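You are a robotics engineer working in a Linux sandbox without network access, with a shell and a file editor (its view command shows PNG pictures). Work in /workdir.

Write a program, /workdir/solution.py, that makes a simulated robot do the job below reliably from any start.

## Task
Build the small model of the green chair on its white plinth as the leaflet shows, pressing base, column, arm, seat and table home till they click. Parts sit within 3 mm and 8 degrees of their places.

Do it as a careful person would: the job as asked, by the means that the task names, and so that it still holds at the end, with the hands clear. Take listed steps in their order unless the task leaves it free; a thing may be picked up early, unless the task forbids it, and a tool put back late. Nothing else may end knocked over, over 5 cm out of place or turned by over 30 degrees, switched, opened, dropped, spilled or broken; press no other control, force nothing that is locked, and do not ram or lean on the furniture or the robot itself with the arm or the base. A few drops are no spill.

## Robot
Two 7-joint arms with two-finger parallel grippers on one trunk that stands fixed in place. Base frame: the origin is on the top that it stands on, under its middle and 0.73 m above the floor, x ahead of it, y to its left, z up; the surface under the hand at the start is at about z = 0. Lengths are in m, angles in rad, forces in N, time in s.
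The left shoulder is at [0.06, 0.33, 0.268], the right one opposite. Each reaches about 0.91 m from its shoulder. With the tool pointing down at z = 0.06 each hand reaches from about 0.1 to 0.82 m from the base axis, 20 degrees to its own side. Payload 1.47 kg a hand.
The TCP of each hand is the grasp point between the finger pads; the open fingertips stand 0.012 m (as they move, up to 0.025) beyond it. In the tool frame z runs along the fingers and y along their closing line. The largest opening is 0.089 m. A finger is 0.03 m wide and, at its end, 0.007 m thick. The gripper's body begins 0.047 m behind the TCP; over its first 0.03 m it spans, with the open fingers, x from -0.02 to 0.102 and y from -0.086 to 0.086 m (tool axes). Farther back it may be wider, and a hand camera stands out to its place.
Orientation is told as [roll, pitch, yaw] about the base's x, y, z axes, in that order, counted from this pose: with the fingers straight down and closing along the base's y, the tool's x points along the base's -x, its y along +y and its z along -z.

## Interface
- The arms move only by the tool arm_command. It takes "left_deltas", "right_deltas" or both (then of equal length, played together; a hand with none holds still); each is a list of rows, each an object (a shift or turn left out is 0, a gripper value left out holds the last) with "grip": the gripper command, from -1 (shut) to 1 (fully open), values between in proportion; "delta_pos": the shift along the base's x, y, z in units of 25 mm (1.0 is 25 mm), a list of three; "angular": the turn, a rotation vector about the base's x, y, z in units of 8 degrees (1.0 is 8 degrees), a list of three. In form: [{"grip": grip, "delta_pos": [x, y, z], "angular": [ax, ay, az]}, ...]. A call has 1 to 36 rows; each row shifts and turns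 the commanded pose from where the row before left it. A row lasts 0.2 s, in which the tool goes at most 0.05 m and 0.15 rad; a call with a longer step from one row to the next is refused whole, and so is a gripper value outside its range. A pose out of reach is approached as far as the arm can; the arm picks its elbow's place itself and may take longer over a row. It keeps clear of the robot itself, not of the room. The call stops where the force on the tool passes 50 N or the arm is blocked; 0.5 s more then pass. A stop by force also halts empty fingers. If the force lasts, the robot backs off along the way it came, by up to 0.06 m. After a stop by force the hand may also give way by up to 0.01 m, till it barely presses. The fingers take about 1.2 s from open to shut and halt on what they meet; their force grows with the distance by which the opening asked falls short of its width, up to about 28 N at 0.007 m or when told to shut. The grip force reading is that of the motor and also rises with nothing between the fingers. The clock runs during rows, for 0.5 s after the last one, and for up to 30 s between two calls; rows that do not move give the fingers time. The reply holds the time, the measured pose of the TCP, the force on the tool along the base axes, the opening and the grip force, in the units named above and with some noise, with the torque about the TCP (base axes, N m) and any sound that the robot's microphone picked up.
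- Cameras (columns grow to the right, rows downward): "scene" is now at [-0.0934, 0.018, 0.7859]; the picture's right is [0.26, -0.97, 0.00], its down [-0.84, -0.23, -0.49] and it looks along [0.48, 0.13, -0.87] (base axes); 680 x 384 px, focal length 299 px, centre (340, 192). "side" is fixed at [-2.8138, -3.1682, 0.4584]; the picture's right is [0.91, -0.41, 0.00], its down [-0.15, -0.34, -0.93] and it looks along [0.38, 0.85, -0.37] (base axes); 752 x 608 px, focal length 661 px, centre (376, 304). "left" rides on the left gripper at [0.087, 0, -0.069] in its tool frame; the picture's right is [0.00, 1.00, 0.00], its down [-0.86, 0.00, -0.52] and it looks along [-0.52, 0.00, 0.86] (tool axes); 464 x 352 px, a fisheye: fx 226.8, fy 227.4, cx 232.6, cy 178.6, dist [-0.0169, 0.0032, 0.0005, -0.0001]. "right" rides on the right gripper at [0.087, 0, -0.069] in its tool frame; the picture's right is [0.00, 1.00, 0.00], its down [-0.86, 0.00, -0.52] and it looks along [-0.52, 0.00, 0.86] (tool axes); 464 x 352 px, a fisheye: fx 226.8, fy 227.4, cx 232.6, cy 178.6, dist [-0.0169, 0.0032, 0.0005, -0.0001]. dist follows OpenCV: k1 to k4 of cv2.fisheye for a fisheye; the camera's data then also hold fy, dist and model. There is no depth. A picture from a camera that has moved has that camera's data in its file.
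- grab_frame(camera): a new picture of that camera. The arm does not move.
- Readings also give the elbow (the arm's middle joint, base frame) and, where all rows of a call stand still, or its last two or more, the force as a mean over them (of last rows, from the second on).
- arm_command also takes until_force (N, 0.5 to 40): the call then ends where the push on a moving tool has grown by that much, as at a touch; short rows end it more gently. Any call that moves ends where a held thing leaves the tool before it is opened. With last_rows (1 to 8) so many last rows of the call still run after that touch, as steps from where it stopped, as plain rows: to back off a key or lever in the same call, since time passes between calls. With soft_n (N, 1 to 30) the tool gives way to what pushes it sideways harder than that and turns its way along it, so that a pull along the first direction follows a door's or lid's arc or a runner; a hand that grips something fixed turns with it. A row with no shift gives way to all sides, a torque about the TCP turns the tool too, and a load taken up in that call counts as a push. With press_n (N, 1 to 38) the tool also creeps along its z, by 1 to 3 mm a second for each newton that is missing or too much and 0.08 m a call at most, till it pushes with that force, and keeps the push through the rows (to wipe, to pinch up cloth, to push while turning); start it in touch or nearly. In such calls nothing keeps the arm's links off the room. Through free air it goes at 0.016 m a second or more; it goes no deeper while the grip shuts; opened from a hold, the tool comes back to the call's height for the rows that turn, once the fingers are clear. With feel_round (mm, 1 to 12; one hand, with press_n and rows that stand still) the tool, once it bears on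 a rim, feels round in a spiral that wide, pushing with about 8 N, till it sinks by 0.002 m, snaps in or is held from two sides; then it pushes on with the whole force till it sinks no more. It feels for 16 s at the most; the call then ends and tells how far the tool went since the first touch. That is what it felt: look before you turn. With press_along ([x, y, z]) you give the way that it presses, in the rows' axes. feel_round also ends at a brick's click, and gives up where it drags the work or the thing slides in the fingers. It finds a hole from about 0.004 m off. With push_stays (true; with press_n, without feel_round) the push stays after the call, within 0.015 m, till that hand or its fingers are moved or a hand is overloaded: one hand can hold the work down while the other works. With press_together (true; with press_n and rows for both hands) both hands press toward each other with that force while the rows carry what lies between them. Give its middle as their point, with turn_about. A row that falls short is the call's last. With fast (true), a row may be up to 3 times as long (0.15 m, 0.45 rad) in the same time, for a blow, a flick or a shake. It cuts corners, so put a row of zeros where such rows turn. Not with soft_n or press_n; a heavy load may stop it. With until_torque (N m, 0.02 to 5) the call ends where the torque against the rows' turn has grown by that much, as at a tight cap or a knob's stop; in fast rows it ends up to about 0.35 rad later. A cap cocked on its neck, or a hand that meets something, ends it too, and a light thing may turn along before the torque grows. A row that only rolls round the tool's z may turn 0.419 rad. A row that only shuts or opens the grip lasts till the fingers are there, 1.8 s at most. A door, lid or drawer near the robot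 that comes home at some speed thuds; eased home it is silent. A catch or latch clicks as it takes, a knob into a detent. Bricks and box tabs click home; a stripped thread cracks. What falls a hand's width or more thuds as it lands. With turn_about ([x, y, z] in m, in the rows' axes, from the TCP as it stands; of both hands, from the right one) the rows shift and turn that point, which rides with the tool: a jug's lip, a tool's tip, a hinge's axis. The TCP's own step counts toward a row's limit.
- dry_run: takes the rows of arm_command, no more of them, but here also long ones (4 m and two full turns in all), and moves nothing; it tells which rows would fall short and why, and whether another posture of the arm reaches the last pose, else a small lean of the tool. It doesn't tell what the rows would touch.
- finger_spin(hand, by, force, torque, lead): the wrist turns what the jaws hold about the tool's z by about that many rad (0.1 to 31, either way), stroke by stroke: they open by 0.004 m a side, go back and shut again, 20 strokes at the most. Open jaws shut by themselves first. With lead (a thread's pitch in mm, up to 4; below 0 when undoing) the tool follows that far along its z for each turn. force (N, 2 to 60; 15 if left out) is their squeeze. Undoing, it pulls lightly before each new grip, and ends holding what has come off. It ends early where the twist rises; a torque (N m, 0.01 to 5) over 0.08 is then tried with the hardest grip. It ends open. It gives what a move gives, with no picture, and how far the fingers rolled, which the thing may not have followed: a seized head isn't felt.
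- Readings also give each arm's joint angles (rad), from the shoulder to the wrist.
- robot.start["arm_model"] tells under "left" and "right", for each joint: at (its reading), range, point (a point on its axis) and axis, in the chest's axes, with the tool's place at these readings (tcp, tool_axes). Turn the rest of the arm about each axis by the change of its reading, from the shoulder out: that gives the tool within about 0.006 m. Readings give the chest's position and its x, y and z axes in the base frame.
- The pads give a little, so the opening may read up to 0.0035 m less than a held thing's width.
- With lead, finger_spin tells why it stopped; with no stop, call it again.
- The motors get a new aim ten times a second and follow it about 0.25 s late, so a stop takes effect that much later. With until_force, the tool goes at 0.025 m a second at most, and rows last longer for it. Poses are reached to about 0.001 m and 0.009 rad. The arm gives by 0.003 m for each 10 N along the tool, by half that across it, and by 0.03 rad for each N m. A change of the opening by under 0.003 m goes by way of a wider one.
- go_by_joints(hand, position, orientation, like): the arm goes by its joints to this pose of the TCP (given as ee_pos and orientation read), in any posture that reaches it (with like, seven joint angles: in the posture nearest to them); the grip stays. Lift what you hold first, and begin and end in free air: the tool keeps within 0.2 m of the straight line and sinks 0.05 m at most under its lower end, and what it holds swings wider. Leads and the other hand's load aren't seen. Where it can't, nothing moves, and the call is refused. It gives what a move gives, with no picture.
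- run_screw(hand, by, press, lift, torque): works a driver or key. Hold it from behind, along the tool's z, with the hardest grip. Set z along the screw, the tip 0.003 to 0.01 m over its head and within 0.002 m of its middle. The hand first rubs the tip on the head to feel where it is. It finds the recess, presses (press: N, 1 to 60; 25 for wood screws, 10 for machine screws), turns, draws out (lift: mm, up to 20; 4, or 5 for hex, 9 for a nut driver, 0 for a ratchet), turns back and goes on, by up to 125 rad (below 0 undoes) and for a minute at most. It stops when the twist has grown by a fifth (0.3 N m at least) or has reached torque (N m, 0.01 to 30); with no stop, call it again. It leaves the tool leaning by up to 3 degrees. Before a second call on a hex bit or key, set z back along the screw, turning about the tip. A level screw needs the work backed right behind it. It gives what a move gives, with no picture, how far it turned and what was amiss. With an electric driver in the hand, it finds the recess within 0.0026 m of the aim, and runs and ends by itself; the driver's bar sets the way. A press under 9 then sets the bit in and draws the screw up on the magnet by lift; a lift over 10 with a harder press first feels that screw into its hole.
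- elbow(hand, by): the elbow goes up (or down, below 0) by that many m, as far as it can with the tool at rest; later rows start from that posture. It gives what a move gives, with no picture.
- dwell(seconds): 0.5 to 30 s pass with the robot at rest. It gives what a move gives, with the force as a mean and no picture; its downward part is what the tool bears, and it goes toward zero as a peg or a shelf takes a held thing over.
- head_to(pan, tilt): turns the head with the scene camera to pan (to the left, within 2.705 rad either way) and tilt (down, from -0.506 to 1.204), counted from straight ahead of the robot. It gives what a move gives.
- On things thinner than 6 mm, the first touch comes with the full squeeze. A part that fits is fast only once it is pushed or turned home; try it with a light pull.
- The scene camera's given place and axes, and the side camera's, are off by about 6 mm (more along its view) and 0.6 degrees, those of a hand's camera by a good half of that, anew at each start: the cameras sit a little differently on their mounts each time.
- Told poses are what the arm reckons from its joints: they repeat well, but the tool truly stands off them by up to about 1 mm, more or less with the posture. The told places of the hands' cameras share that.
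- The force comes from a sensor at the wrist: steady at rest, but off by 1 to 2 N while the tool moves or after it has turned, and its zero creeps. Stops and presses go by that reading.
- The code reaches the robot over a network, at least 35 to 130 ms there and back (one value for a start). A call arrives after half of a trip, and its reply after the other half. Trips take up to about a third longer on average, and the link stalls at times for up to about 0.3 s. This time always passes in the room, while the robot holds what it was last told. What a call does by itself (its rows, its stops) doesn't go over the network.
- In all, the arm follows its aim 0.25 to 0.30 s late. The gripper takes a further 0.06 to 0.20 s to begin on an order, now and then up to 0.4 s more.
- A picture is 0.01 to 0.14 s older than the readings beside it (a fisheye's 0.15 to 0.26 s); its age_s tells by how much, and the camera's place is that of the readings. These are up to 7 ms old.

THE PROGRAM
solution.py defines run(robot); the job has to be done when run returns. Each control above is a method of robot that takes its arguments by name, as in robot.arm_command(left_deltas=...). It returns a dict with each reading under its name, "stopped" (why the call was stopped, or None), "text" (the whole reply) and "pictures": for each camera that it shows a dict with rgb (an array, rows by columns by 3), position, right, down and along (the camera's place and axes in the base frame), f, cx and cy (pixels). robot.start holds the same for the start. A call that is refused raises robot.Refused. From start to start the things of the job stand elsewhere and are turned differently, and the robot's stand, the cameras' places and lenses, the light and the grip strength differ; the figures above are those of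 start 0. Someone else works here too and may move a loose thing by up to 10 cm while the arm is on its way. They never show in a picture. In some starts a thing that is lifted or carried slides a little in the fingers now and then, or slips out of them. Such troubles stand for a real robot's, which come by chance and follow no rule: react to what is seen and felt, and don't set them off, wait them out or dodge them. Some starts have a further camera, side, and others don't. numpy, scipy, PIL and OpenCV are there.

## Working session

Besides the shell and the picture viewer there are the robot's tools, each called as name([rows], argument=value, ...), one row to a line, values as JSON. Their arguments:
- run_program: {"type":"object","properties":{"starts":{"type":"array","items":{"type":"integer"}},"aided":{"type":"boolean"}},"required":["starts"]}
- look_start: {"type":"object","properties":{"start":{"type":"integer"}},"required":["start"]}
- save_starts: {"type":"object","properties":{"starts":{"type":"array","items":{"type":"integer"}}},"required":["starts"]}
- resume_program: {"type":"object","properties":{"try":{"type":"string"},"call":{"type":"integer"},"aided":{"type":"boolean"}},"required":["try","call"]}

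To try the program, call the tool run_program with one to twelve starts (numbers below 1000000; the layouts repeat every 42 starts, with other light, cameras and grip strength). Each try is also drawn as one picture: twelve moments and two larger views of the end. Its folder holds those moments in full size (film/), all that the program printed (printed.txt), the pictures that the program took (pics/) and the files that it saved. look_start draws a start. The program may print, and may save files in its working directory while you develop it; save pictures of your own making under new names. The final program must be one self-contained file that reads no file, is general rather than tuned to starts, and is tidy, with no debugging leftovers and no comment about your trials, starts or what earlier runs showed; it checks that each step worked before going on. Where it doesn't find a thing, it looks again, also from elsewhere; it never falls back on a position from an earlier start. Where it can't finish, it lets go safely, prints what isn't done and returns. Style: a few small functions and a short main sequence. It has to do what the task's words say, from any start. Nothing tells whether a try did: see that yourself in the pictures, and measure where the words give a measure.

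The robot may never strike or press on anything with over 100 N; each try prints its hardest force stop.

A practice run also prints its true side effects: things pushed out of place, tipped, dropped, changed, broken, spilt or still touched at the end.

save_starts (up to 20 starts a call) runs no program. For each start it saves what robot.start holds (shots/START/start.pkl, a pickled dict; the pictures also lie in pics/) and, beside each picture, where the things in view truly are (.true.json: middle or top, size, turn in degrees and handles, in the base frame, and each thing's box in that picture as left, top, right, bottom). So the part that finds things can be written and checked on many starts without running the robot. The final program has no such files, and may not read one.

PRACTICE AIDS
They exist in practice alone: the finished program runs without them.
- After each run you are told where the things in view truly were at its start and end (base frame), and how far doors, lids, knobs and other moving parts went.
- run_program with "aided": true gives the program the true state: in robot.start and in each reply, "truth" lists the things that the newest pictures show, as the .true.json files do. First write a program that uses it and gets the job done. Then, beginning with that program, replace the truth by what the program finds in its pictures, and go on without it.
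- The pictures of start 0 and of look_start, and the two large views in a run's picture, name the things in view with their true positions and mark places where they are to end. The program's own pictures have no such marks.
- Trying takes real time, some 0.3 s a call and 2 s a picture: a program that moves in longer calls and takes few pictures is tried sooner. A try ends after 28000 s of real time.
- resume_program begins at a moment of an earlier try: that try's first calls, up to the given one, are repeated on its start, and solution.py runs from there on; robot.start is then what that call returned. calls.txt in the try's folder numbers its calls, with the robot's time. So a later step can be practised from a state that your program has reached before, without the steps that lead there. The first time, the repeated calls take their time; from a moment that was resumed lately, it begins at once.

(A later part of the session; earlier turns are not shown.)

run_program(starts=[1,2,4,12,14,26,40], aided=true)

```text
start 1: the program ran to its end; ended at 1213 s after 637 calls; force stops 0; side effects: none; picture: runs/043_start1/film.png
truly, at the start (base frame, m): model castor middle [0.182, -0.105, 0.011], turned 8.0 degrees; model castor middle [0.202, 0.096, 0.011], turned -166.0 degrees; model castor middle [0.184, 0.317, 0.011], turned 163.0 degrees; model castor middle [0.15, 0.072, 0.011], turned 69.0 degrees; model castor middle [0.287, 0.15, 0.011], turned 68.0 degrees; model tablet middle [0.276, -0.085, 0.03], turned -90.0 degrees; model bottle middle [0.18, 0.03, 0.023], turned -175.0 degrees; model sign middle [0.228, -0.085, 0.027], turned -90.0 degrees; model star base middle [0.442, -0.131, 0.022], turned -90.0 degrees; model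 column middle [0.324, 0.419, 0.051], turned -90.0 degrees; model swing arm middle [0.168, 0.414, 0.009], turned -103.0 degrees; model seat middle [0.429, 0.247, 0.068], turned 168.0 degrees; model table middle [0.272, -0.215, 0.027], turned -90.0 degrees; model table rest middle [0.274, -0.168, 0.014], turned -90.0 degrees; model parts board middle [0.361, 0.349, 0.014], turned -90.0 degrees; board marker middle [0.342, -0.339, 0.071], turned -90.0 degrees
truly, at the end (base frame, m): model tablet middle [0.276, -0.085, 0.03], turned -90.0 degrees; model bottle middle [0.18, 0.03, 0.023], turned -175.0 degrees; model sign middle [0.309, 0.104, 0.031], turned -90.0 degrees; model star base middle [0.442, -0.131, 0.022], turned -90.0 degrees; model swing arm middle [0.168, 0.414, 0.009], turned -103.0 degrees; model seat middle [0.138, -0.121, 0.058], turned -179.0 degrees; model table middle [0.272, -0.215, 0.027], turned -90.0 degrees; lamp post middle [0.434, -0.401, 0.097], turned -90.0 degrees
truly, parts that move: display table bottle holder slides from 0 (shut) to 86 (open) mm: 0 at the start, 0 to 0 on the way, 0 at the end
Stopped, as no hand can grasp the castor. Not built in: castor, star base, column, swing arm, seat, table, tablet, bottle

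start 2: the program ran to its end; ended at 1616 s after 741 calls; force stops 0; side effects: none; picture: runs/043_start2/film.png
truly, at the start (base frame, m): model castor middle [0.182, 0.116, 0.011], turned 51.0 degrees; model castor middle [0.152, 0.335, 0.011], turned 53.0 degrees; model castor middle [0.292, 0.324, 0.011], turned -149.0 degrees; model castor middle [0.234, 0.299, 0.025], turned -171.0 degrees; model castor middle [0.188, 0.413, 0.011], turned 115.0 degrees; model tablet middle [0.209, 0.01, 0.03], turned -92.0 degrees; model bottle middle [0.153, 0.262, 0.023], turned 62.0 degrees; model sign middle [0.161, 0.011, 0.027], turned -92.0 degrees; model star base middle [0.471, -0.108, 0.022], turned -178.0 degrees; model column middle [0.336, 0.536, 0.051], turned -95.0 degrees; model swing arm middle [0.281, 0.43, 0.056], turned -95.0 degrees; model seat middle [0.422, 0.342, 0.069], turned 165.0 degrees; model table middle [0.133, -0.106, 0.019], turned -8.0 degrees; leaflet middle [0.635, 0.204, 0.133], turned -90.0 degrees; board marker middle [0.342, -0.239, 0.071], turned -90.0 degrees; model parts board middle [0.367, 0.463, 0.014], turned -95.0 degrees
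truly, at the end (base frame, m): model castor middle [0.488, 0.204, 0.027], turned -90.0 degrees; model castor middle [0.434, 0.28, 0.027], turned -6.0 degrees; model castor middle [0.288, 0.151, 0.008], turned 1.0 degrees; model castor middle [0.344, 0.251, 0.027], turned 158.0 degrees; model tablet middle [0.209, 0.01, 0.03], turned -92.0 degrees; model bottle middle [0.153, 0.262, 0.023], turned 62.0 degrees; model sign middle [0.31, 0.203, 0.031], turned -90.0 degrees; model star base middle [0.471, -0.108, 0.022], turned -178.0 degrees; model column middle [0.336, 0.536, 0.051], turned -95.0 degrees; model swing arm middle [0.335, -0.083, 0.043], turned 22.0 degrees; model seat middle [0.115, 0.484, 0.059], turned -90.0 degrees; model table middle [0.133, -0.106, 0.019], turned -8.0 degrees; lamp post middle [0.434, -0.301, 0.097], turned -90.0 degrees
truly, parts that move: display table bottle holder slides from 0 (shut) to 86 (open) mm: 0 at the start, 0 to 0 on the way, 0 at the end
Stopped, as no hand can grasp the castor. Not built in: castor, castor, star base, column, swing arm, seat, table, tablet, bottle

start 4: the program ran to its end; ended at 1878 s after 952 calls; force stops 0; side effects: none; picture: runs/043_start4/film.png
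truly, at the start (base frame, m): model castor middle [0.148, 0.04, 0.011], turned 103.0 degrees; model castor middle [0.189, -0.008, 0.011], turned 1.0 degrees; model castor middle [0.177, 0.082, 0.011], turned -169.0 degrees; model castor middle [0.163, 0.317, 0.011], turned 166.0 degrees; model castor middle [0.197, 0.215, 0.011], turned 49.0 degrees; model tablet middle [0.286, -0.079, 0.03], turned -89.0 degrees; model bottle middle [0.16, 0.152, 0.023], turned -21.0 degrees; model sign middle [0.238, -0.08, 0.027], turned -89.0 degrees; model star base middle [0.442, -0.131, 0.022], turned -90.0 degrees; model column middle [0.338, 0.406, 0.051], turned -89.0 degrees; model swing arm middle [0.229, 0.409, 0.055], turned 124.0 degrees; model seat middle [0.398, 0.248, 0.07], turned 104.0 degrees; model table middle [0.228, -0.196, 0.022], turned -10.0 degrees; model parts board middle [0.377, 0.336, 0.014], turned -89.0 degrees; leaflet middle [0.635, 0.104, 0.133], turned -90.0 degrees; castor strip middle [0.239, 0.104, 0.007], turned -90.0 degrees
truly, at the end (base frame, m): model castor middle [0.344, 0.057, 0.027], turned 168.0 degrees; model castor middle [0.489, 0.104, 0.027], turned 42.0 degrees; model castor middle [0.344, 0.151, 0.027], turned 27.0 degrees; model castor middle [0.433, 0.18, 0.027], turned 131.0 degrees; model tablet middle [0.285, -0.079, 0.03], turned -89.0 degrees; model bottle middle [0.16, 0.152, 0.023], turned -21.0 degrees; model sign middle [0.31, 0.105, 0.031], turned -90.0 degrees; model star base middle [0.403, 0.109, 0.054], turned 54.0 degrees; model column middle [0.409, 0.104, 0.089], turned -180.0 degrees; model swing arm middle [0.366, 0.137, 0.15], turned -90.0 degrees; model seat middle [0.438, -0.142, 0.058], turned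 4.0 degrees; model table middle [0.228, -0.196, 0.022], turned -10.0 degrees; lamp post middle [0.434, -0.401, 0.097], turned -90.0 degrees
truly, parts that move: display table bottle holder slides from 0 (shut) to 86 (open) mm: 0 at the start, 0 to 0 on the way, 0 at the end
Stopped, as the swing arm slipped out of the fingers. Not built in: swing arm, seat, table, tablet, bottle

start 12: the program ran to its end; ended at 1292 s after 690 calls; force stops 0; side effects: none; picture: runs/043_start12/film.png
truly, at the start (base frame, m): model castor middle [0.175, 0.103, 0.011], turned -160.0 degrees; model castor middle [0.181, -0.124, 0.011], turned 44.0 degrees; model castor middle [0.286, 0.106, 0.011], turned 28.0 degrees; model castor middle [0.283, 0.028, 0.011], turned -73.0 degrees; model castor middle [0.186, -0.018, 0.011], turned -88.0 degrees; model tablet middle [0.276, -0.086, 0.03], turned -90.0 degrees; model bottle middle [0.297, -0.017, 0.023], turned 140.0 degrees; model sign middle [0.228, -0.086, 0.027], turned -90.0 degrees; model star base middle [0.442, -0.131, 0.022], turned -90.0 degrees; model column middle [0.284, 0.436, 0.051], turned -94.0 degrees; model swing arm middle [0.211, 0.384, 0.015], turned 4.0 degrees; model seat middle [0.372, 0.241, 0.07], turned -172.0 degrees; model table middle [0.272, -0.215, 0.027], turned -90.0 degrees; model table rest middle [0.274, -0.168, 0.014], turned -90.0 degrees; model parts board middle [0.316, 0.364, 0.014], turned -94.0 degrees; leaflet middle [0.635, 0.104, 0.133], turned -90.0 degrees
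truly, at the end (base frame, m): model castor middle [0.199, -0.113, 0.011], turned 29.0 degrees; model castor middle [0.344, 0.152, 0.027], turned -122.0 degrees; model castor middle [0.344, 0.056, 0.027], turned 8.0 degrees; model castor middle [0.489, 0.105, 0.027], turned -95.0 degrees; model tablet middle [0.276, -0.086, 0.03], turned -90.0 degrees; model bottle middle [0.297, -0.017, 0.023], turned 140.0 degrees; model sign middle [0.309, 0.104, 0.031], turned -90.0 degrees; model star base middle [0.443, -0.133, 0.022], turned -89.0 degrees; model column middle [0.284, 0.436, 0.051], turned -94.0 degrees; model swing arm middle [0.211, 0.384, 0.015], turned 4.0 degrees; model seat middle [0.135, -0.116, 0.058], turned 138.0 degrees; model table middle [0.272, -0.215, 0.027], turned -90.0 degrees; lamp post middle [0.434, -0.401, 0.097], turned -90.0 degrees
truly, parts that move: display table bottle holder slides from 0 (shut) to 86 (open) mm: 0 at the start, 0 to 0 on the way, 0 at the end
Stopped, as no hand can grasp the castor. Not built in: castor, star base, column, swing arm, seat, table, tablet, bottle

start 14: the program ran to its end; ended at 808 s after 400 calls; force stops 0; side effects: none; picture: runs/043_start14/film.png
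truly, at the start (base frame, m): model castor middle [0.257, 0.16, 0.023], turned 26.0 degrees; model castor middle [0.184, 0.057, 0.011], turned -68.0 degrees; model castor middle [0.16, 0.268, 0.011], turned -2.0 degrees; model castor middle [0.153, 0.196, 0.011], turned 166.0 degrees; model castor middle [0.139, -0.003, 0.011], turned -5.0 degrees; model tablet middle [0.276, -0.086, 0.03], turned -90.0 degrees; model bottle middle [0.272, -0.032, 0.023], turned 5.0 degrees; model sign middle [0.228, -0.086, 0.027], turned -90.0 degrees; model star base middle [0.439, -0.111, 0.022], turned -92.0 degrees; model column middle [0.308, 0.408, 0.051], turned -88.0 degrees; model swing arm middle [0.267, 0.295, 0.056], turned -88.0 degrees; model seat middle [0.416, 0.332, 0.077], turned -88.0 degrees; model table middle [0.207, -0.205, 0.017], turned -174.0 degrees; leaflet middle [0.634, 0.01, 0.133], turned -90.0 degrees; model parts board middle [0.348, 0.339, 0.014], turned -88.0 degrees; model table rest middle [0.274, -0.169, 0.014], turned -90.0 degrees
truly, at the end (base frame, m): model castor middle [0.344, 0.056, 0.027], turned 69.0 degrees; model castor middle [0.434, 0.18, 0.027], turned -51.0 degrees; model castor middle [0.488, 0.104, 0.027], turned 105.0 degrees; model castor middle [0.344, 0.151, 0.027], turned 4.0 degrees; model tablet middle [0.275, -0.086, 0.03], turned -90.0 degrees; model bottle middle [0.272, -0.032, 0.023], turned 5.0 degrees; model sign middle [0.31, 0.103, 0.031], turned -90.0 degrees; model star base middle [0.439, -0.111, 0.022], turned -92.0 degrees; model column middle [0.308, 0.408, 0.051], turned -88.0 degrees; model swing arm middle [0.267, 0.295, 0.056], turned -88.0 degrees; model seat middle [0.416, 0.332, 0.077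], turned -88.0 degrees; model table middle [0.207, -0.205, 0.017], turned -174.0 degrees; lamp post middle [0.434, -0.401, 0.097], turned -90.0 degrees
truly, parts that move: display table bottle holder slides from 0 (shut) to 86 (open) mm: 0 at the start, 0 to 0 on the way, 0 at the end
Stopped, as no hand can grasp the castor. Not built in: castor, star base, column, swing arm, seat, table, tablet, bottle

start 26: the program ran to its end; ended at 1167 s after 518 calls; force stops 0; side effects: none; picture: runs/043_start26/film.png
truly, at the start (base frame, m): model castor middle [0.226, 0.132, 0.023], turned 43.0 degrees; model castor middle [0.176, 0.05, 0.008], turned -96.0 degrees; model castor middle [0.136, 0.059, 0.011], turned 126.0 degrees; model castor middle [0.15, -0.136, 0.011], turned -149.0 degrees; model castor middle [0.144, 0.128, 0.011], turned -19.0 degrees; model tablet middle [0.276, -0.086, 0.03], turned -90.0 degrees; model bottle middle [0.356, -0.019, 0.023], turned -93.0 degrees; model sign middle [0.228, -0.086, 0.027], turned -90.0 degrees; model star base middle [0.431, -0.131, 0.022], turned -90.0 degrees; model column middle [0.324, 0.419, 0.051], turned -90.0 degrees; model swing arm middle [0.244, 0.272, 0.055], turned 159.0 degrees; model seat middle [0.408, 0.239, 0.065], turned 91.0 degrees; model table middle [0.272, -0.216, 0.027], turned -90.0 degrees; model table rest middle [0.274, -0.169, 0.014], turned -90.0 degrees; model parts board middle [0.361, 0.349, 0.014], turned -90.0 degrees; board marker middle [0.342, -0.339, 0.071], turned -90.0 degrees
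truly, at the end (base frame, m): model castor middle [0.226, 0.132, 0.023], turned 43.0 degrees; model castor middle [0.141, -0.062, 0.011], turned 3.0 degrees; model castor middle [0.136, 0.059, 0.011], turned 126.0 degrees; model castor middle [0.489, 0.104, 0.027], turned -78.0 degrees; model castor middle [0.144, 0.128, 0.011], turned -16.0 degrees; model tablet middle [0.276, -0.086, 0.03], turned -90.0 degrees; model bottle middle [0.356, -0.019, 0.023], turned -93.0 degrees; model sign middle [0.31, 0.104, 0.031], turned -90.0 degrees; model star base middle [0.431, -0.131, 0.022], turned -90.0 degrees; model column middle [0.324, 0.422, 0.051], turned -89.0 degrees; model swing arm middle [0.616, -0.2, 0.043], turned 25.0 degrees; model seat middle [0.446, 0.247, 0.063], turned 91.0 degrees; model table middle [0.272, -0.216, 0.027], turned -90.0 degrees; lamp post middle [0.434, -0.401, 0.097], turned -90.0 degrees
truly, parts that move: display table bottle holder slides from 0 (shut) to 86 (open) mm: 0 at the start, 0 to 0 on the way, 0 at the end
Stopped, as the castor does not sit in its place. Not built in: castor, castor, castor, castor, star base, column, swing arm, seat, table, tablet, bottle

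start 40: the program ran to its end; ended at 1295 s after 634 calls; force stops 0; side effects: none; picture: runs/043_start40/film.png
truly, at the start (base frame, m): model castor middle [0.434, -0.016, 0.011], turned 57.0 degrees; model castor middle [0.278, 0.186, 0.023], turned -102.0 degrees; model castor middle [0.165, -0.142, 0.011], turned 81.0 degrees; model castor middle [0.238, 0.179, 0.023], turned 77.0 degrees; model castor middle [0.191, 0.075, 0.008], turned 154.0 degrees; model tablet middle [0.262, -0.084, 0.03], turned -86.0 degrees; model bottle middle [0.178, 0.155, 0.023], turned 164.0 degrees; model sign middle [0.214, -0.087, 0.027], turned -86.0 degrees; model star base middle [0.442, -0.131, 0.022], turned -90.0 degrees; model column middle [0.328, 0.404, 0.051], turned -92.0 degrees; model swing arm middle [0.278, 0.329, 0.055], turned 74.0 degrees; model seat middle [0.428, 0.394, 0.07], turned -4.0 degrees; model table middle [0.275, -0.211, 0.027], turned -176.0 degrees; model parts board middle [0.364, 0.333, 0.014], turned -92.0 degrees; model table rest middle [0.266, -0.166, 0.014], turned -86.0 degrees; board marker middle [0.342, -0.339, 0.071], turned -90.0 degrees
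truly, at the end (base frame, m): model castor middle [0.433, 0.18, 0.027], turned 123.0 degrees; model tablet middle [0.262, -0.084, 0.03], turned -86.0 degrees; model bottle middle [0.178, 0.155, 0.023], turned 164.0 degrees; model sign middle [0.31, 0.104, 0.031], turned -90.0 degrees; model star base middle [0.403, 0.099, 0.054], turned 126.0 degrees; model column middle [0.408, 0.105, 0.09], turned 100.0 degrees; model swing arm middle [0.362, 0.127, 0.154], turned -80.0 degrees; model seat middle [0.428, 0.394, 0.07], turned -4.0 degrees; model table middle [0.272, -0.211, 0.031], turned -175.0 degrees; lamp post middle [0.434, -0.401, 0.097], turned -90.0 degrees
truly, parts that move: display table bottle holder slides from 0 (shut) to 86 (open) mm: 0 at the start, 0 to 0 on the way, 0 at the end
The swing arm has clicked, but it is not seen in its place.
Stopped, as no hand can grasp the seat. Not built in: seat, table, tablet, bottle
```

```bash
cd /workdir && ls && wc -l src/*
```

```text
dev.py
ed.py
exp.py
fake.py
fitparts.py
fitseat.py
lg.sh
lib0.py
lib1.py
lib2.py
log.txt
mk.sh
mkexp.sh
mkstate.py
off.py
pics
runs
shots
shots.pkl
show.py
solution.py
src
start0
sv.py
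swings.txt
tfind.py
tmp
tools_sheet.py
tplan.py
tr.py
truth.py
vis0.py
why.py
  101 src/a_geom.py
  127 src/b_shape.py
  200 src/c_view.py
  212 src/d_arm.py
  225 src/e_parts.py
  263 src/f_find.py
  147 src/g_robot.py
  126 src/h_plan.py
  126 src/i_look.py
  226 src/j_job.py
 1753 total
```

```bash
cd /workdir && cat src/a_geom.py src/b_shape.py src/c_view.py
```

```text
import collections
import contextlib
import functools
import itertools

import cv2
import numpy as np
from scipy import ndimage
from scipy.optimize import least_squares
from scipy.spatial import ConvexHull, cKDTree
from scipy.spatial.distance import cdist
from scipy.spatial.transform import Rotation

MM = 1e-3
DEG = np.pi / 180
X, Y, Z = np.eye(3)
HANDS = ("left", "right")
OTHER = {"left": "right", "right": "left"}
WIDE = 0.089  # the largest opening
SPARE = 0.01  # how much wider than a part the fingers open
LIFT = 0.045
ROUND = 24  # so many turns stand for any turn of a round part
RANDOM = np.random.default_rng(0)


class Failed(Exception):
    """A step did not work out."""


# ---------------------------------------------------------------- poses (4 x 4 matrices)

def shift(*xyz):
    pose = np.eye(4)
    pose[:3, 3] = np.ravel(xyz)
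    return pose


def turn(vector):
    pose = np.eye(4)
    pose[:3, :3] = cv2.Rodrigues(np.asarray(vector, float))[0]
    return pose


def inv(pose):
    return np.linalg.inv(pose)


def apply(pose, points):
    return points @ np.swapaxes(pose[..., :3, :3], -1, -2) + pose[..., None, :3, 3]


def norm(vectors):
    return np.sqrt(dot(vectors, vectors))


def unit(vectors):
    return vectors / (norm(vectors)[..., None] + 1e-12)


def dot(a, b):
    return np.einsum("...i,...i", a, b)


def distance(pose, other):
    return norm((pose - other)[:3, 3])


def rotvec(pose):
    return Rotation.from_matrix(pose[..., :3, :3]).as_rotvec()


def tool_pose(place, along, closing):
    """Tool at a place, with its fingers along one direction and closing along another."""
    pose = shift(place)
    z = unit(np.asarray(along, float))
    y = unit(closing - z * dot(z, np.asarray(closing, float)))
    pose[:3, :3] = np.column_stack([np.cross(y, z), y, z])
    return pose


def behind(tool, way=0.05):
    return tool @ shift(-Z * way)


def above(pose, way=LIFT):
    return shift(Z * way) @ pose


def turns(pose, count):
    return pose @ np.array([turn(Z * k * 2 * np.pi / count) for k in range(count)])


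def half_turns(point, axes):
    """About some axes through a point (mm)."""
    return [shift(np.multiply(point, MM)) @ turn(unit(axis) * np.pi) @ shift(np.multiply(point, -MM)) for axis in axes]


def pointing_down(place, yaw, pitch=0.0):
    return shift(place) @ turn(Z * yaw) @ turn(Y * (np.pi + pitch))


# ---------------------------------------------------------------- shapes

def box(x, y, z):
    return np.array(list(itertools.product(x, y, z)), float)


def lathe(profile, at=(0, 0), sides=16):
    """Solid of revolution about a vertical axis, from (radius, height) pairs."""
    angles = np.arange(sides) * 2 * np.pi / sides
    return np.array([(at[0] + r * np.cos(a), at[1] + r * np.sin(a), z) for r, z in profile for a in angles])


def post(radius, bottom, top, at=(0, 0)):
    return lathe([(radius, bottom), (radius, top)], at)


def rod(start, end, radius):
    frame = tool_pose(start, np.subtract(end, start), np.array([0.3, 0.9, 0.1]))
    return apply(frame, lathe([(radius, 0), (radius, norm(np.subtract(end, start)))], sides=12))


def thinned(points, spacing):
    return points[np.unique(np.round(points / spacing).astype(np.int64) @ [1, 1 << 20, 1 << 40], True)[1]]


def surface_points(hull, spacing):
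    points = []
    for corners in hull.points[hull.simplices]:
        n = int(np.ceil(norm(corners - np.roll(corners, 1, 0)).max() / spacing * 1.4))
        u, v = np.triu_indices(n + 1)
        points.append(np.column_stack([u, v - u, n - v]) / n @ corners)
    return np.concatenate(points)


def edge_points(hull, spacing):
    """Rows of (point, edge direction, normal of one face, normal of the other face)."""
    rows = []
    for face, neighbours in enumerate(hull.neighbors):
        for other in neighbours[neighbours > face]:
            n1, n2 = hull.equations[[face, other], :3]
            a, b = hull.points[list(set(hull.simplices[face]) & set(hull.simplices[other]))]
            n = max(1, round(norm(b - a) / spacing)) if n1 @ n2 < 0.99999 else 0
            rows += [(a + (b - a) * (k + 0.5) / n, b - a, n1, n2) for k in range(n)]
    return np.array(rows)


class Shape:
    """A rigid body of convex pieces (corner lists in mm). `plain` pieces lack the body's colour."""

    def __init__(self, pieces, plain=(), spacing=2.5):
        self.hulls = [ConvexHull(np.asarray(piece) * MM) for piece in [*pieces, *plain]]
        self.coloured, self.spacing = len(pieces), spacing * MM
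        self.corners = np.concatenate([hull.points for hull in self.hulls])
        self.middle = (self.corners.min(0) + self.corners.max(0)) / 2
        self.radius = norm(self.corners - self.middle).max()
        self.faces = [np.unique(hull.equations.round(6), axis=0) for hull in self.hulls]
        self.planes, self.starts = np.concatenate(self.faces), np.cumsum([0] + [len(planes) for planes in self.faces[:-1]])

    def points(self):
        faces = [surface_points(hull, self.spacing) for hull in self.hulls]
        return thinned(np.concatenate([self.corners] + faces), self.spacing)

    def tree(self):
        return cKDTree(self.points)

    def edges(self):
        return np.concatenate([edge_points(hull, self.spacing) for hull in self.hulls[:self.coloured]])

    def distance(self, points):
        """Lower bound of the distance of each point; negative inside."""
        flat = points.reshape(-1, 3).T
        heights = [(planes[:, :3] @ flat + planes[:, 3:]).max(0) for planes in self.faces]
        return np.min(heights, 0).reshape(points.shape[:-1])

    def depth(self, eye, rays, pose=np.eye(4)):
        """Distance along each ray to its first hit; infinite for a miss."""
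        eye, rays, depth = (eye - pose[:3, 3]) @ pose[:3, :3], rays @ pose[:3, :3], np.full(len(rays), np.inf)
        near = rays @ (self.middle - eye) > np.emath.sqrt(norm(self.middle - eye) ** 2 - self.radius ** 2).real
        near |= norm(self.middle - eye) < self.radius
        if not near.any():
            return depth
        slope = (self.planes[:, :3] @ rays[near].T + 1e-12).astype(np.float32)
        cross = -(self.planes[:, :3] @ eye + self.planes[:, 3]).astype(np.float32)[:, None] / slope
        enter = np.maximum.reduceat(np.where(slope < 0, cross, -np.inf), self.starts)
        leave = np.minimum.reduceat(np.where(slope > 0, cross, np.inf), self.starts)
        depth[near] = np.where((enter < leave) & (enter > 0), enter, np.inf).min(0)
        return depth

    def outline(self, eye, pixel):
        """Points of the outline seen from an eye, and the outward direction at each."""
        point, edge, n1, n2 = self.edges.transpose(1, 0, 2)
        rim = dot(point - eye, n1) * dot(point - eye, n2) < 0
        point, out = point[rim], unit(np.cross(edge[rim], point[rim] - eye))
        out *= np.sign(dot(out, (n1 + n2)[rim]))[:, None]
        for step in (0.4, 2.5):
            free = np.isinf(self.depth(eye, unit(point - eye) + out * pixel * step))
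            point, out = point[free], out[free]
        return point, out


def fingertip(opening):
    """How far the fingertips stand beyond the TCP."""
    return np.interp(opening, [0, 0.03, 0.06, 0.089], [0.0245, 0.0245, 0.0205, 0.012])


@functools.cache
def gripper_shape(opening_mm):
    """The gripper without the very tips of its fingers, which may come to touch what a part lies on."""
    half, tip = opening_mm / 2, fingertip(opening_mm * MM) / MM - 1.5
    knuckle = np.interp(opening_mm, [0, 30, 89], [-36, -44, -62])
    finger = [np.r_[box((-15, 15), (half, half + 7), [tip]), box((-15, 15), (half, half + 13), (tip - 42, tip - 12))],
              np.r_[box((-13, 13), (half, half + 13), (tip - 42, -60)),
                    box((-9, 9), [min(half + 50, 87)], (knuckle, knuckle - 15))]]
    body = [box((-33, 33), (-51, 51), (-110, -45)), lathe([(44, -160), (48, -100)], sides=8),
            box((-62, -30), (-20, 20), (-124, -78)),
            [(x, y, z) for x, z in [(71, -77), (88, -64), (101, -64), (112, -85), (92, -100), (35, -128), (35, -108)]
             for y in (-18, 18)]]
    return Shape(finger + [piece * [1, -1, 1] for piece in finger] + body, spacing=8)


def gripper(opening):
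    return gripper_shape(round(opening / MM))


# ---------------------------------------------------------------- pictures

CAMERA = tool_pose((0.0866, 0, -0.069), (-0.5175, 0, 0.8557), (-0.8557, 0, -0.5175))
PIXEL = 1 / 227


def looking(eye, target, roll=0.0):
    """The tool's pose that shows a target to its camera, a little to the side away from the fingers."""
    return tool_pose(eye, target - eye, Z) @ turn(Z * roll) @ turn(X * -0.12) @ inv(CAMERA)


def ramp(values, zero, one):
    return np.clip((values - zero) / (one - zero), 0, 1)


def tones(rgb):
    """How well colours (white balanced, the bench's brightness being 1) match each named tone."""
    light = np.log(rgb + 0.06)
    red, blue, light = light[..., 0] - light[..., 1], light[..., 2] - light[..., 1], light[..., 1]
    warmth = red - blue
    match = {"green": ramp(-blue - 1.9 * np.maximum(red, -0.05), 0.15, 0.45),
             "red": ramp(red - 0.5 * abs(blue), 0.15, 0.4), "blue": ramp(warmth + np.maximum(red, 0) * 3, -0.08, -0.28)}
    rest = 1 - np.maximum.reduce(list(match.values()))
    match["dark"] = rest * ramp(light + 3 * np.maximum(warmth, 0.05), 0.75, -0.15)
    match["black"] = match["dark"] * ramp(light, -0.15, -0.5)
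    match["white"] = rest * ramp(warmth, 0.26, 0.12) * ramp(light, -0.3, 0.2)
    match["wood"] = (rest - match["dark"]) * ramp(warmth, 0.14, 0.28)
    match["grey"] = rest - match["wood"]
    match["oak"] = rest * ramp(warmth + 0.1 * light, 0.32, 0.52)
    return match


def sample(image, pixels):
    flat = np.resize(pixels.astype(np.float32), (pixels.size // 2000 + 1, 1000, 2))
    values = cv2.remap(image, flat, None, cv2.INTER_LINEAR).reshape((-1,) + image.shape[2:])
    return values[:pixels.size // 2].reshape(pixels.shape[:-1] + image.shape[2:])


class Camera:
    """How a hand's camera sits on its mount, and its colour cast. The open, dark grey pads give a first measure."""

    def __init__(self, picture):
        self.mount, self.white = np.eye(4), np.full(3, np.median(picture["rgb"]), np.float32)
        view = View(picture, self)
        view.told = CAMERA
        pad = box((-15.4, 13.5), (44.9, 53), (-26, 11.5))
        pads = Thing("pads", Shape([pad, pad * [1, -1, 1]]), "dark")
        error = fit(pads, np.eye(4), [view], reaches=(16, 12, 7, 4, 2, 2), doubt=(0.01, 1e-5))
        self.mount = inv(CAMERA) @ inv(error) @ CAMERA
        faces = box(np.arange(-8, 8), (-45, 45), np.arange(-18, 4)) * MM
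        self.white = sample(picture["rgb"], view.project(faces)).mean(0) * [2.3, 2.35, 2.3]

    def balanced(self, rgb):
        """A picture without colour cast, in which the bench's brightness is 1."""
        rgb = cv2.GaussianBlur((rgb / self.white).astype(np.float32), (0, 0), 0.6)
        wood = (abs(rgb[..., 0] / (rgb[..., 2] + 0.01) - 1.7) < 0.4) & (rgb[..., 1] > 0.2)
        return rgb / np.percentile(rgb[wood, 1], 60) if wood.mean() > 0.05 else rgb


class View:
    """A picture of a hand's fisheye camera. `clear` marks where it shows nothing of the robot; `free` is how far."""

    def __init__(self, picture, camera):
        self.camera, self.told = camera, tool_pose(picture["position"], picture["along"], picture["down"])
        self.focal, self.centre = np.array([picture["f"], picture["fy"]]), np.array([picture["cx"], picture["cy"]])
        self.bend = [*picture["dist"][::-1], 1]
        self.grey, self.rgb = cv2.cvtColor(picture["rgb"], cv2.COLOR_RGB2GRAY), camera.balanced(picture["rgb"])
        self.clear = cv2.circle(np.zeros(self.grey.shape, np.float32), self.centre.astype(int), 226, 1, -1)
        self.free = 9 * self.clear

    @property
    def pose(self):
        return self.told @ self.camera.mount

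    @property
    def eye(self):
        return self.pose[:3, 3]

    def project(self, points):
        local = apply(inv(self.pose), points)
        radius = np.hypot(local[..., 0], local[..., 1]) + 1e-12
        angle = np.arctan2(radius, local[..., 2])
        scale = angle * np.polyval(self.bend, np.minimum(angle, 1.5) ** 2) / radius
        return local[..., :2] * scale[..., None] * self.focal + self.centre

    def shows(self, points):
        return sample(self.clear, self.project(np.atleast_2d(points))).mean()

    def rays(self, pixels):
        """Directions in the camera's own frame."""
        flat = (pixels - self.centre) / self.focal
        angle = norm(flat)
        for _ in range(4):
            angle = norm(flat) / np.polyval(self.bend, angle ** 2)
        return np.concatenate([unit(flat) * np.sin(angle)[..., None], np.cos(angle)[..., None]], -1)

    def pixel_rays(self):
        """Directions in the base frame through every other pixel."""
        return self.rays(np.mgrid[:self.grey.shape[1]:2, :self.grey.shape[0]:2].T + 0.5) @ self.pose[:3, :3].T

    def mask_robot(self, grippers, spheres):
        rays, centres = self.pixel_rays(), spheres[:, :3] - self.eye
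        rims = np.sqrt(np.maximum(dot(centres, centres) - spheres[:, 3] ** 2, 0)).astype(np.float32)
        free = np.where(rays @ centres.T > rims, rims, 9).min(-1)
        for shape, pose in grippers:
            free *= np.isinf(shape.depth(self.eye, rays.reshape(-1, 3), pose)).reshape(free.shape)
        self.free = self.clear * cv2.erode(free.repeat(2, 0).repeat(2, 1), np.ones((3, 3)), borderValue=0)
        self.clear = (self.free == 9).astype(np.float32)


def matched_corners(views):
    """Rows of (view, other view) and the two rays of each feature that is seen in both."""
    sift, found, pairs, rays = cv2.SIFT_create(contrastThreshold=0.015, enable_precise_upscale=True), [], [], []
    for view in views:
        keys, codes = sift.detectAndCompute(view.grey, cv2.erode(view.clear.astype(np.uint8), np.ones((9, 9))))
        found.append((view.rays(np.array([key.pt for key in keys])), np.sqrt(codes / codes.sum(1, keepdims=True))))
    for (i, (rays1, codes1)), (j, (rays2, codes2)) in itertools.combinations(enumerate(found), 2):
        unlike = np.sqrt(np.maximum(1 - codes1 @ codes2.T, 0))
        best, (first, second) = unlike.argmin(1), np.sort(unlike)[:, :2].T
        sure = (first < 0.75 * second) & (unlike.argmin(0)[best] == np.arange(len(best)))
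        if norm(views[i].eye - views[j].eye) > 0.02:
            pairs += [(i, j)] * sure.sum()
            rays += zip(rays1[sure], rays2[best[sure]])
    return np.array(pairs), np.array(rays)


def calibrate(camera, views):
    """Find how a camera sits on its mount: rays to one feature from two places have to meet."""
    views = [view for view in views if view.camera is camera]
    told, (pairs, rays) = np.array([view.told for view in views]), matched_corners(views)

    def misses(error):
        poses = (told @ shift(error[:3] * MM) @ turn(error[3:] * PIXEL))[pairs]
        a, b = (poses[..., :3, :3] @ rays[..., None])[..., 0].transpose(1, 0, 2)
        base = poses[:, 0, :3, 3] - poses[:, 1, :3, 3]
        miss = dot(np.cross(base, a), b) / np.hypot(norm(np.cross(base, a)), norm(np.cross(base, b)))
        return np.r_[miss / PIXEL, error * 0.03]

    error = np.zeros(6)
    for scale in (3, 1, 0.3):
        error = least_squares(misses, error, loss="cauchy", f_scale=scale).x
    camera.mount = shift(error[:3] * MM) @ turn(error[3:] * PIXEL)


# ---------------------------------------------------------------- fitting outlines

FREE, LEVEL = (0.02, 0.5), (0.01, 0.01, 1e-6, 1e-6, 1e-6, 0.02)


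def outline_errors(thing, pose, view, reach, others):
    """Points of a thing's outline, their outward directions, how far out the picture's edge lies, and how clearly."""
    points, out = thing.shape.outline(apply(inv(pose), view.eye[None])[0], PIXEL)
    points, out = apply(pose, points), out @ pose[:3, :3].T
    pixels, ranges = view.project(points), norm(points - view.eye)
    across = view.project(points + out * PIXEL * ranges[:, None]) - pixels
    shown = sample(view.free, pixels[:, None] + across[:, None] * [[-2], [2]]).min(1, initial=9) > ranges
    for other in others:
        shown &= other.shape.depth(view.eye, unit(points - view.eye), other.pose) > ranges - 0.004
    steps = np.arange(-reach - 2, reach + 2.1, 0.5)
    colours = sample(view.rgb, pixels[shown, None] + across[shown, None] * steps[:, None])
    tone, inner = tones(colours)[thing.tone], np.arange(3, len(steps) - 3)
    contrast = norm(colours[:, inner + 1] - colours[:, inner - 1])
    fall = np.maximum(tone[:, inner - 3] - tone[:, inner + 3], 0)
    strength = np.minimum(contrast / (norm(colours[:, inner]) + 0.3) * 8, 1.5) * (fall + 0.15 * tone[:, inner - 3])
    before, peak, after = contrast[:, :-2], contrast[:, 1:-1], contrast[:, 2:]
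    strength = strength[:, 1:-1] * (peak >= before) * (peak > after)
    offset = steps[4:-4] + 0.25 * (after - before) / np.maximum(2 * peak - before - after, 1e-6)
    best = np.arange(len(tone)), (strength / (1 + (steps[4:-4] / reach) ** 2)).argmax(1)
    return points[shown], out[shown], np.clip(offset[best], -reach, reach), ramp(strength[best], 0.03, 0.35)


def fit(thing, pose, views, others=(), reaches=(7, 5, 3, 2, 2), doubt=FREE, axes=np.eye(3)):
    """Move a pose till the outline lies on the edges in the pictures. `doubt` (m, rad) is how far it may be off.

    Each picture's own place is taken to be a little off too, most of all along its line of sight.
    """
    moved, axes = np.zeros(6), np.kron(np.eye(2), axes)
    for reach in reaches:
        middle, stiffness = thing.middle(pose), axes / np.repeat(doubt, 6 // len(doubt)) ** 2 @ axes.T
        pull = -stiffness @ moved
        for view in views:
            points, out, errors, clarity = outline_errors(thing, pose, view, reach, others)
            rates = np.c_[out, np.cross(points - middle, out)] / (PIXEL * norm(points - view.eye))[:, None]
            weights = clarity / (1 + (errors / (0.4 * reach)) ** 2)
            own, sight = rates.T * weights @ rates, unit(middle - view.eye)
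            play = np.linalg.inv(np.eye(3) * (0.5 * MM) ** 2 + np.outer(sight, sight) * (6 * MM) ** 2)
            share = np.eye(6) - own[:, :3] @ np.linalg.solve(own[:3, :3] + play, np.eye(3, 6))
            stiffness, pull = stiffness + share @ own, pull + share @ (rates.T * weights @ errors)
        step = np.linalg.solve(stiffness, pull)
        pose, moved = shift(middle + step[:3]) @ turn(step[3:]) @ shift(-middle) @ pose, moved + step
    return pose


def agreement(thing, pose, views, others=()):
    """The share of the outline that lies on edges in the pictures."""
    found = [outline_errors(thing, pose, view, 2, others)[2:] for view in views]
    errors, clarity = np.concatenate(found, axis=1)
    return (clarity * ramp(abs(errors), 2, 0.7)).sum() / (len(errors) + 5)
```

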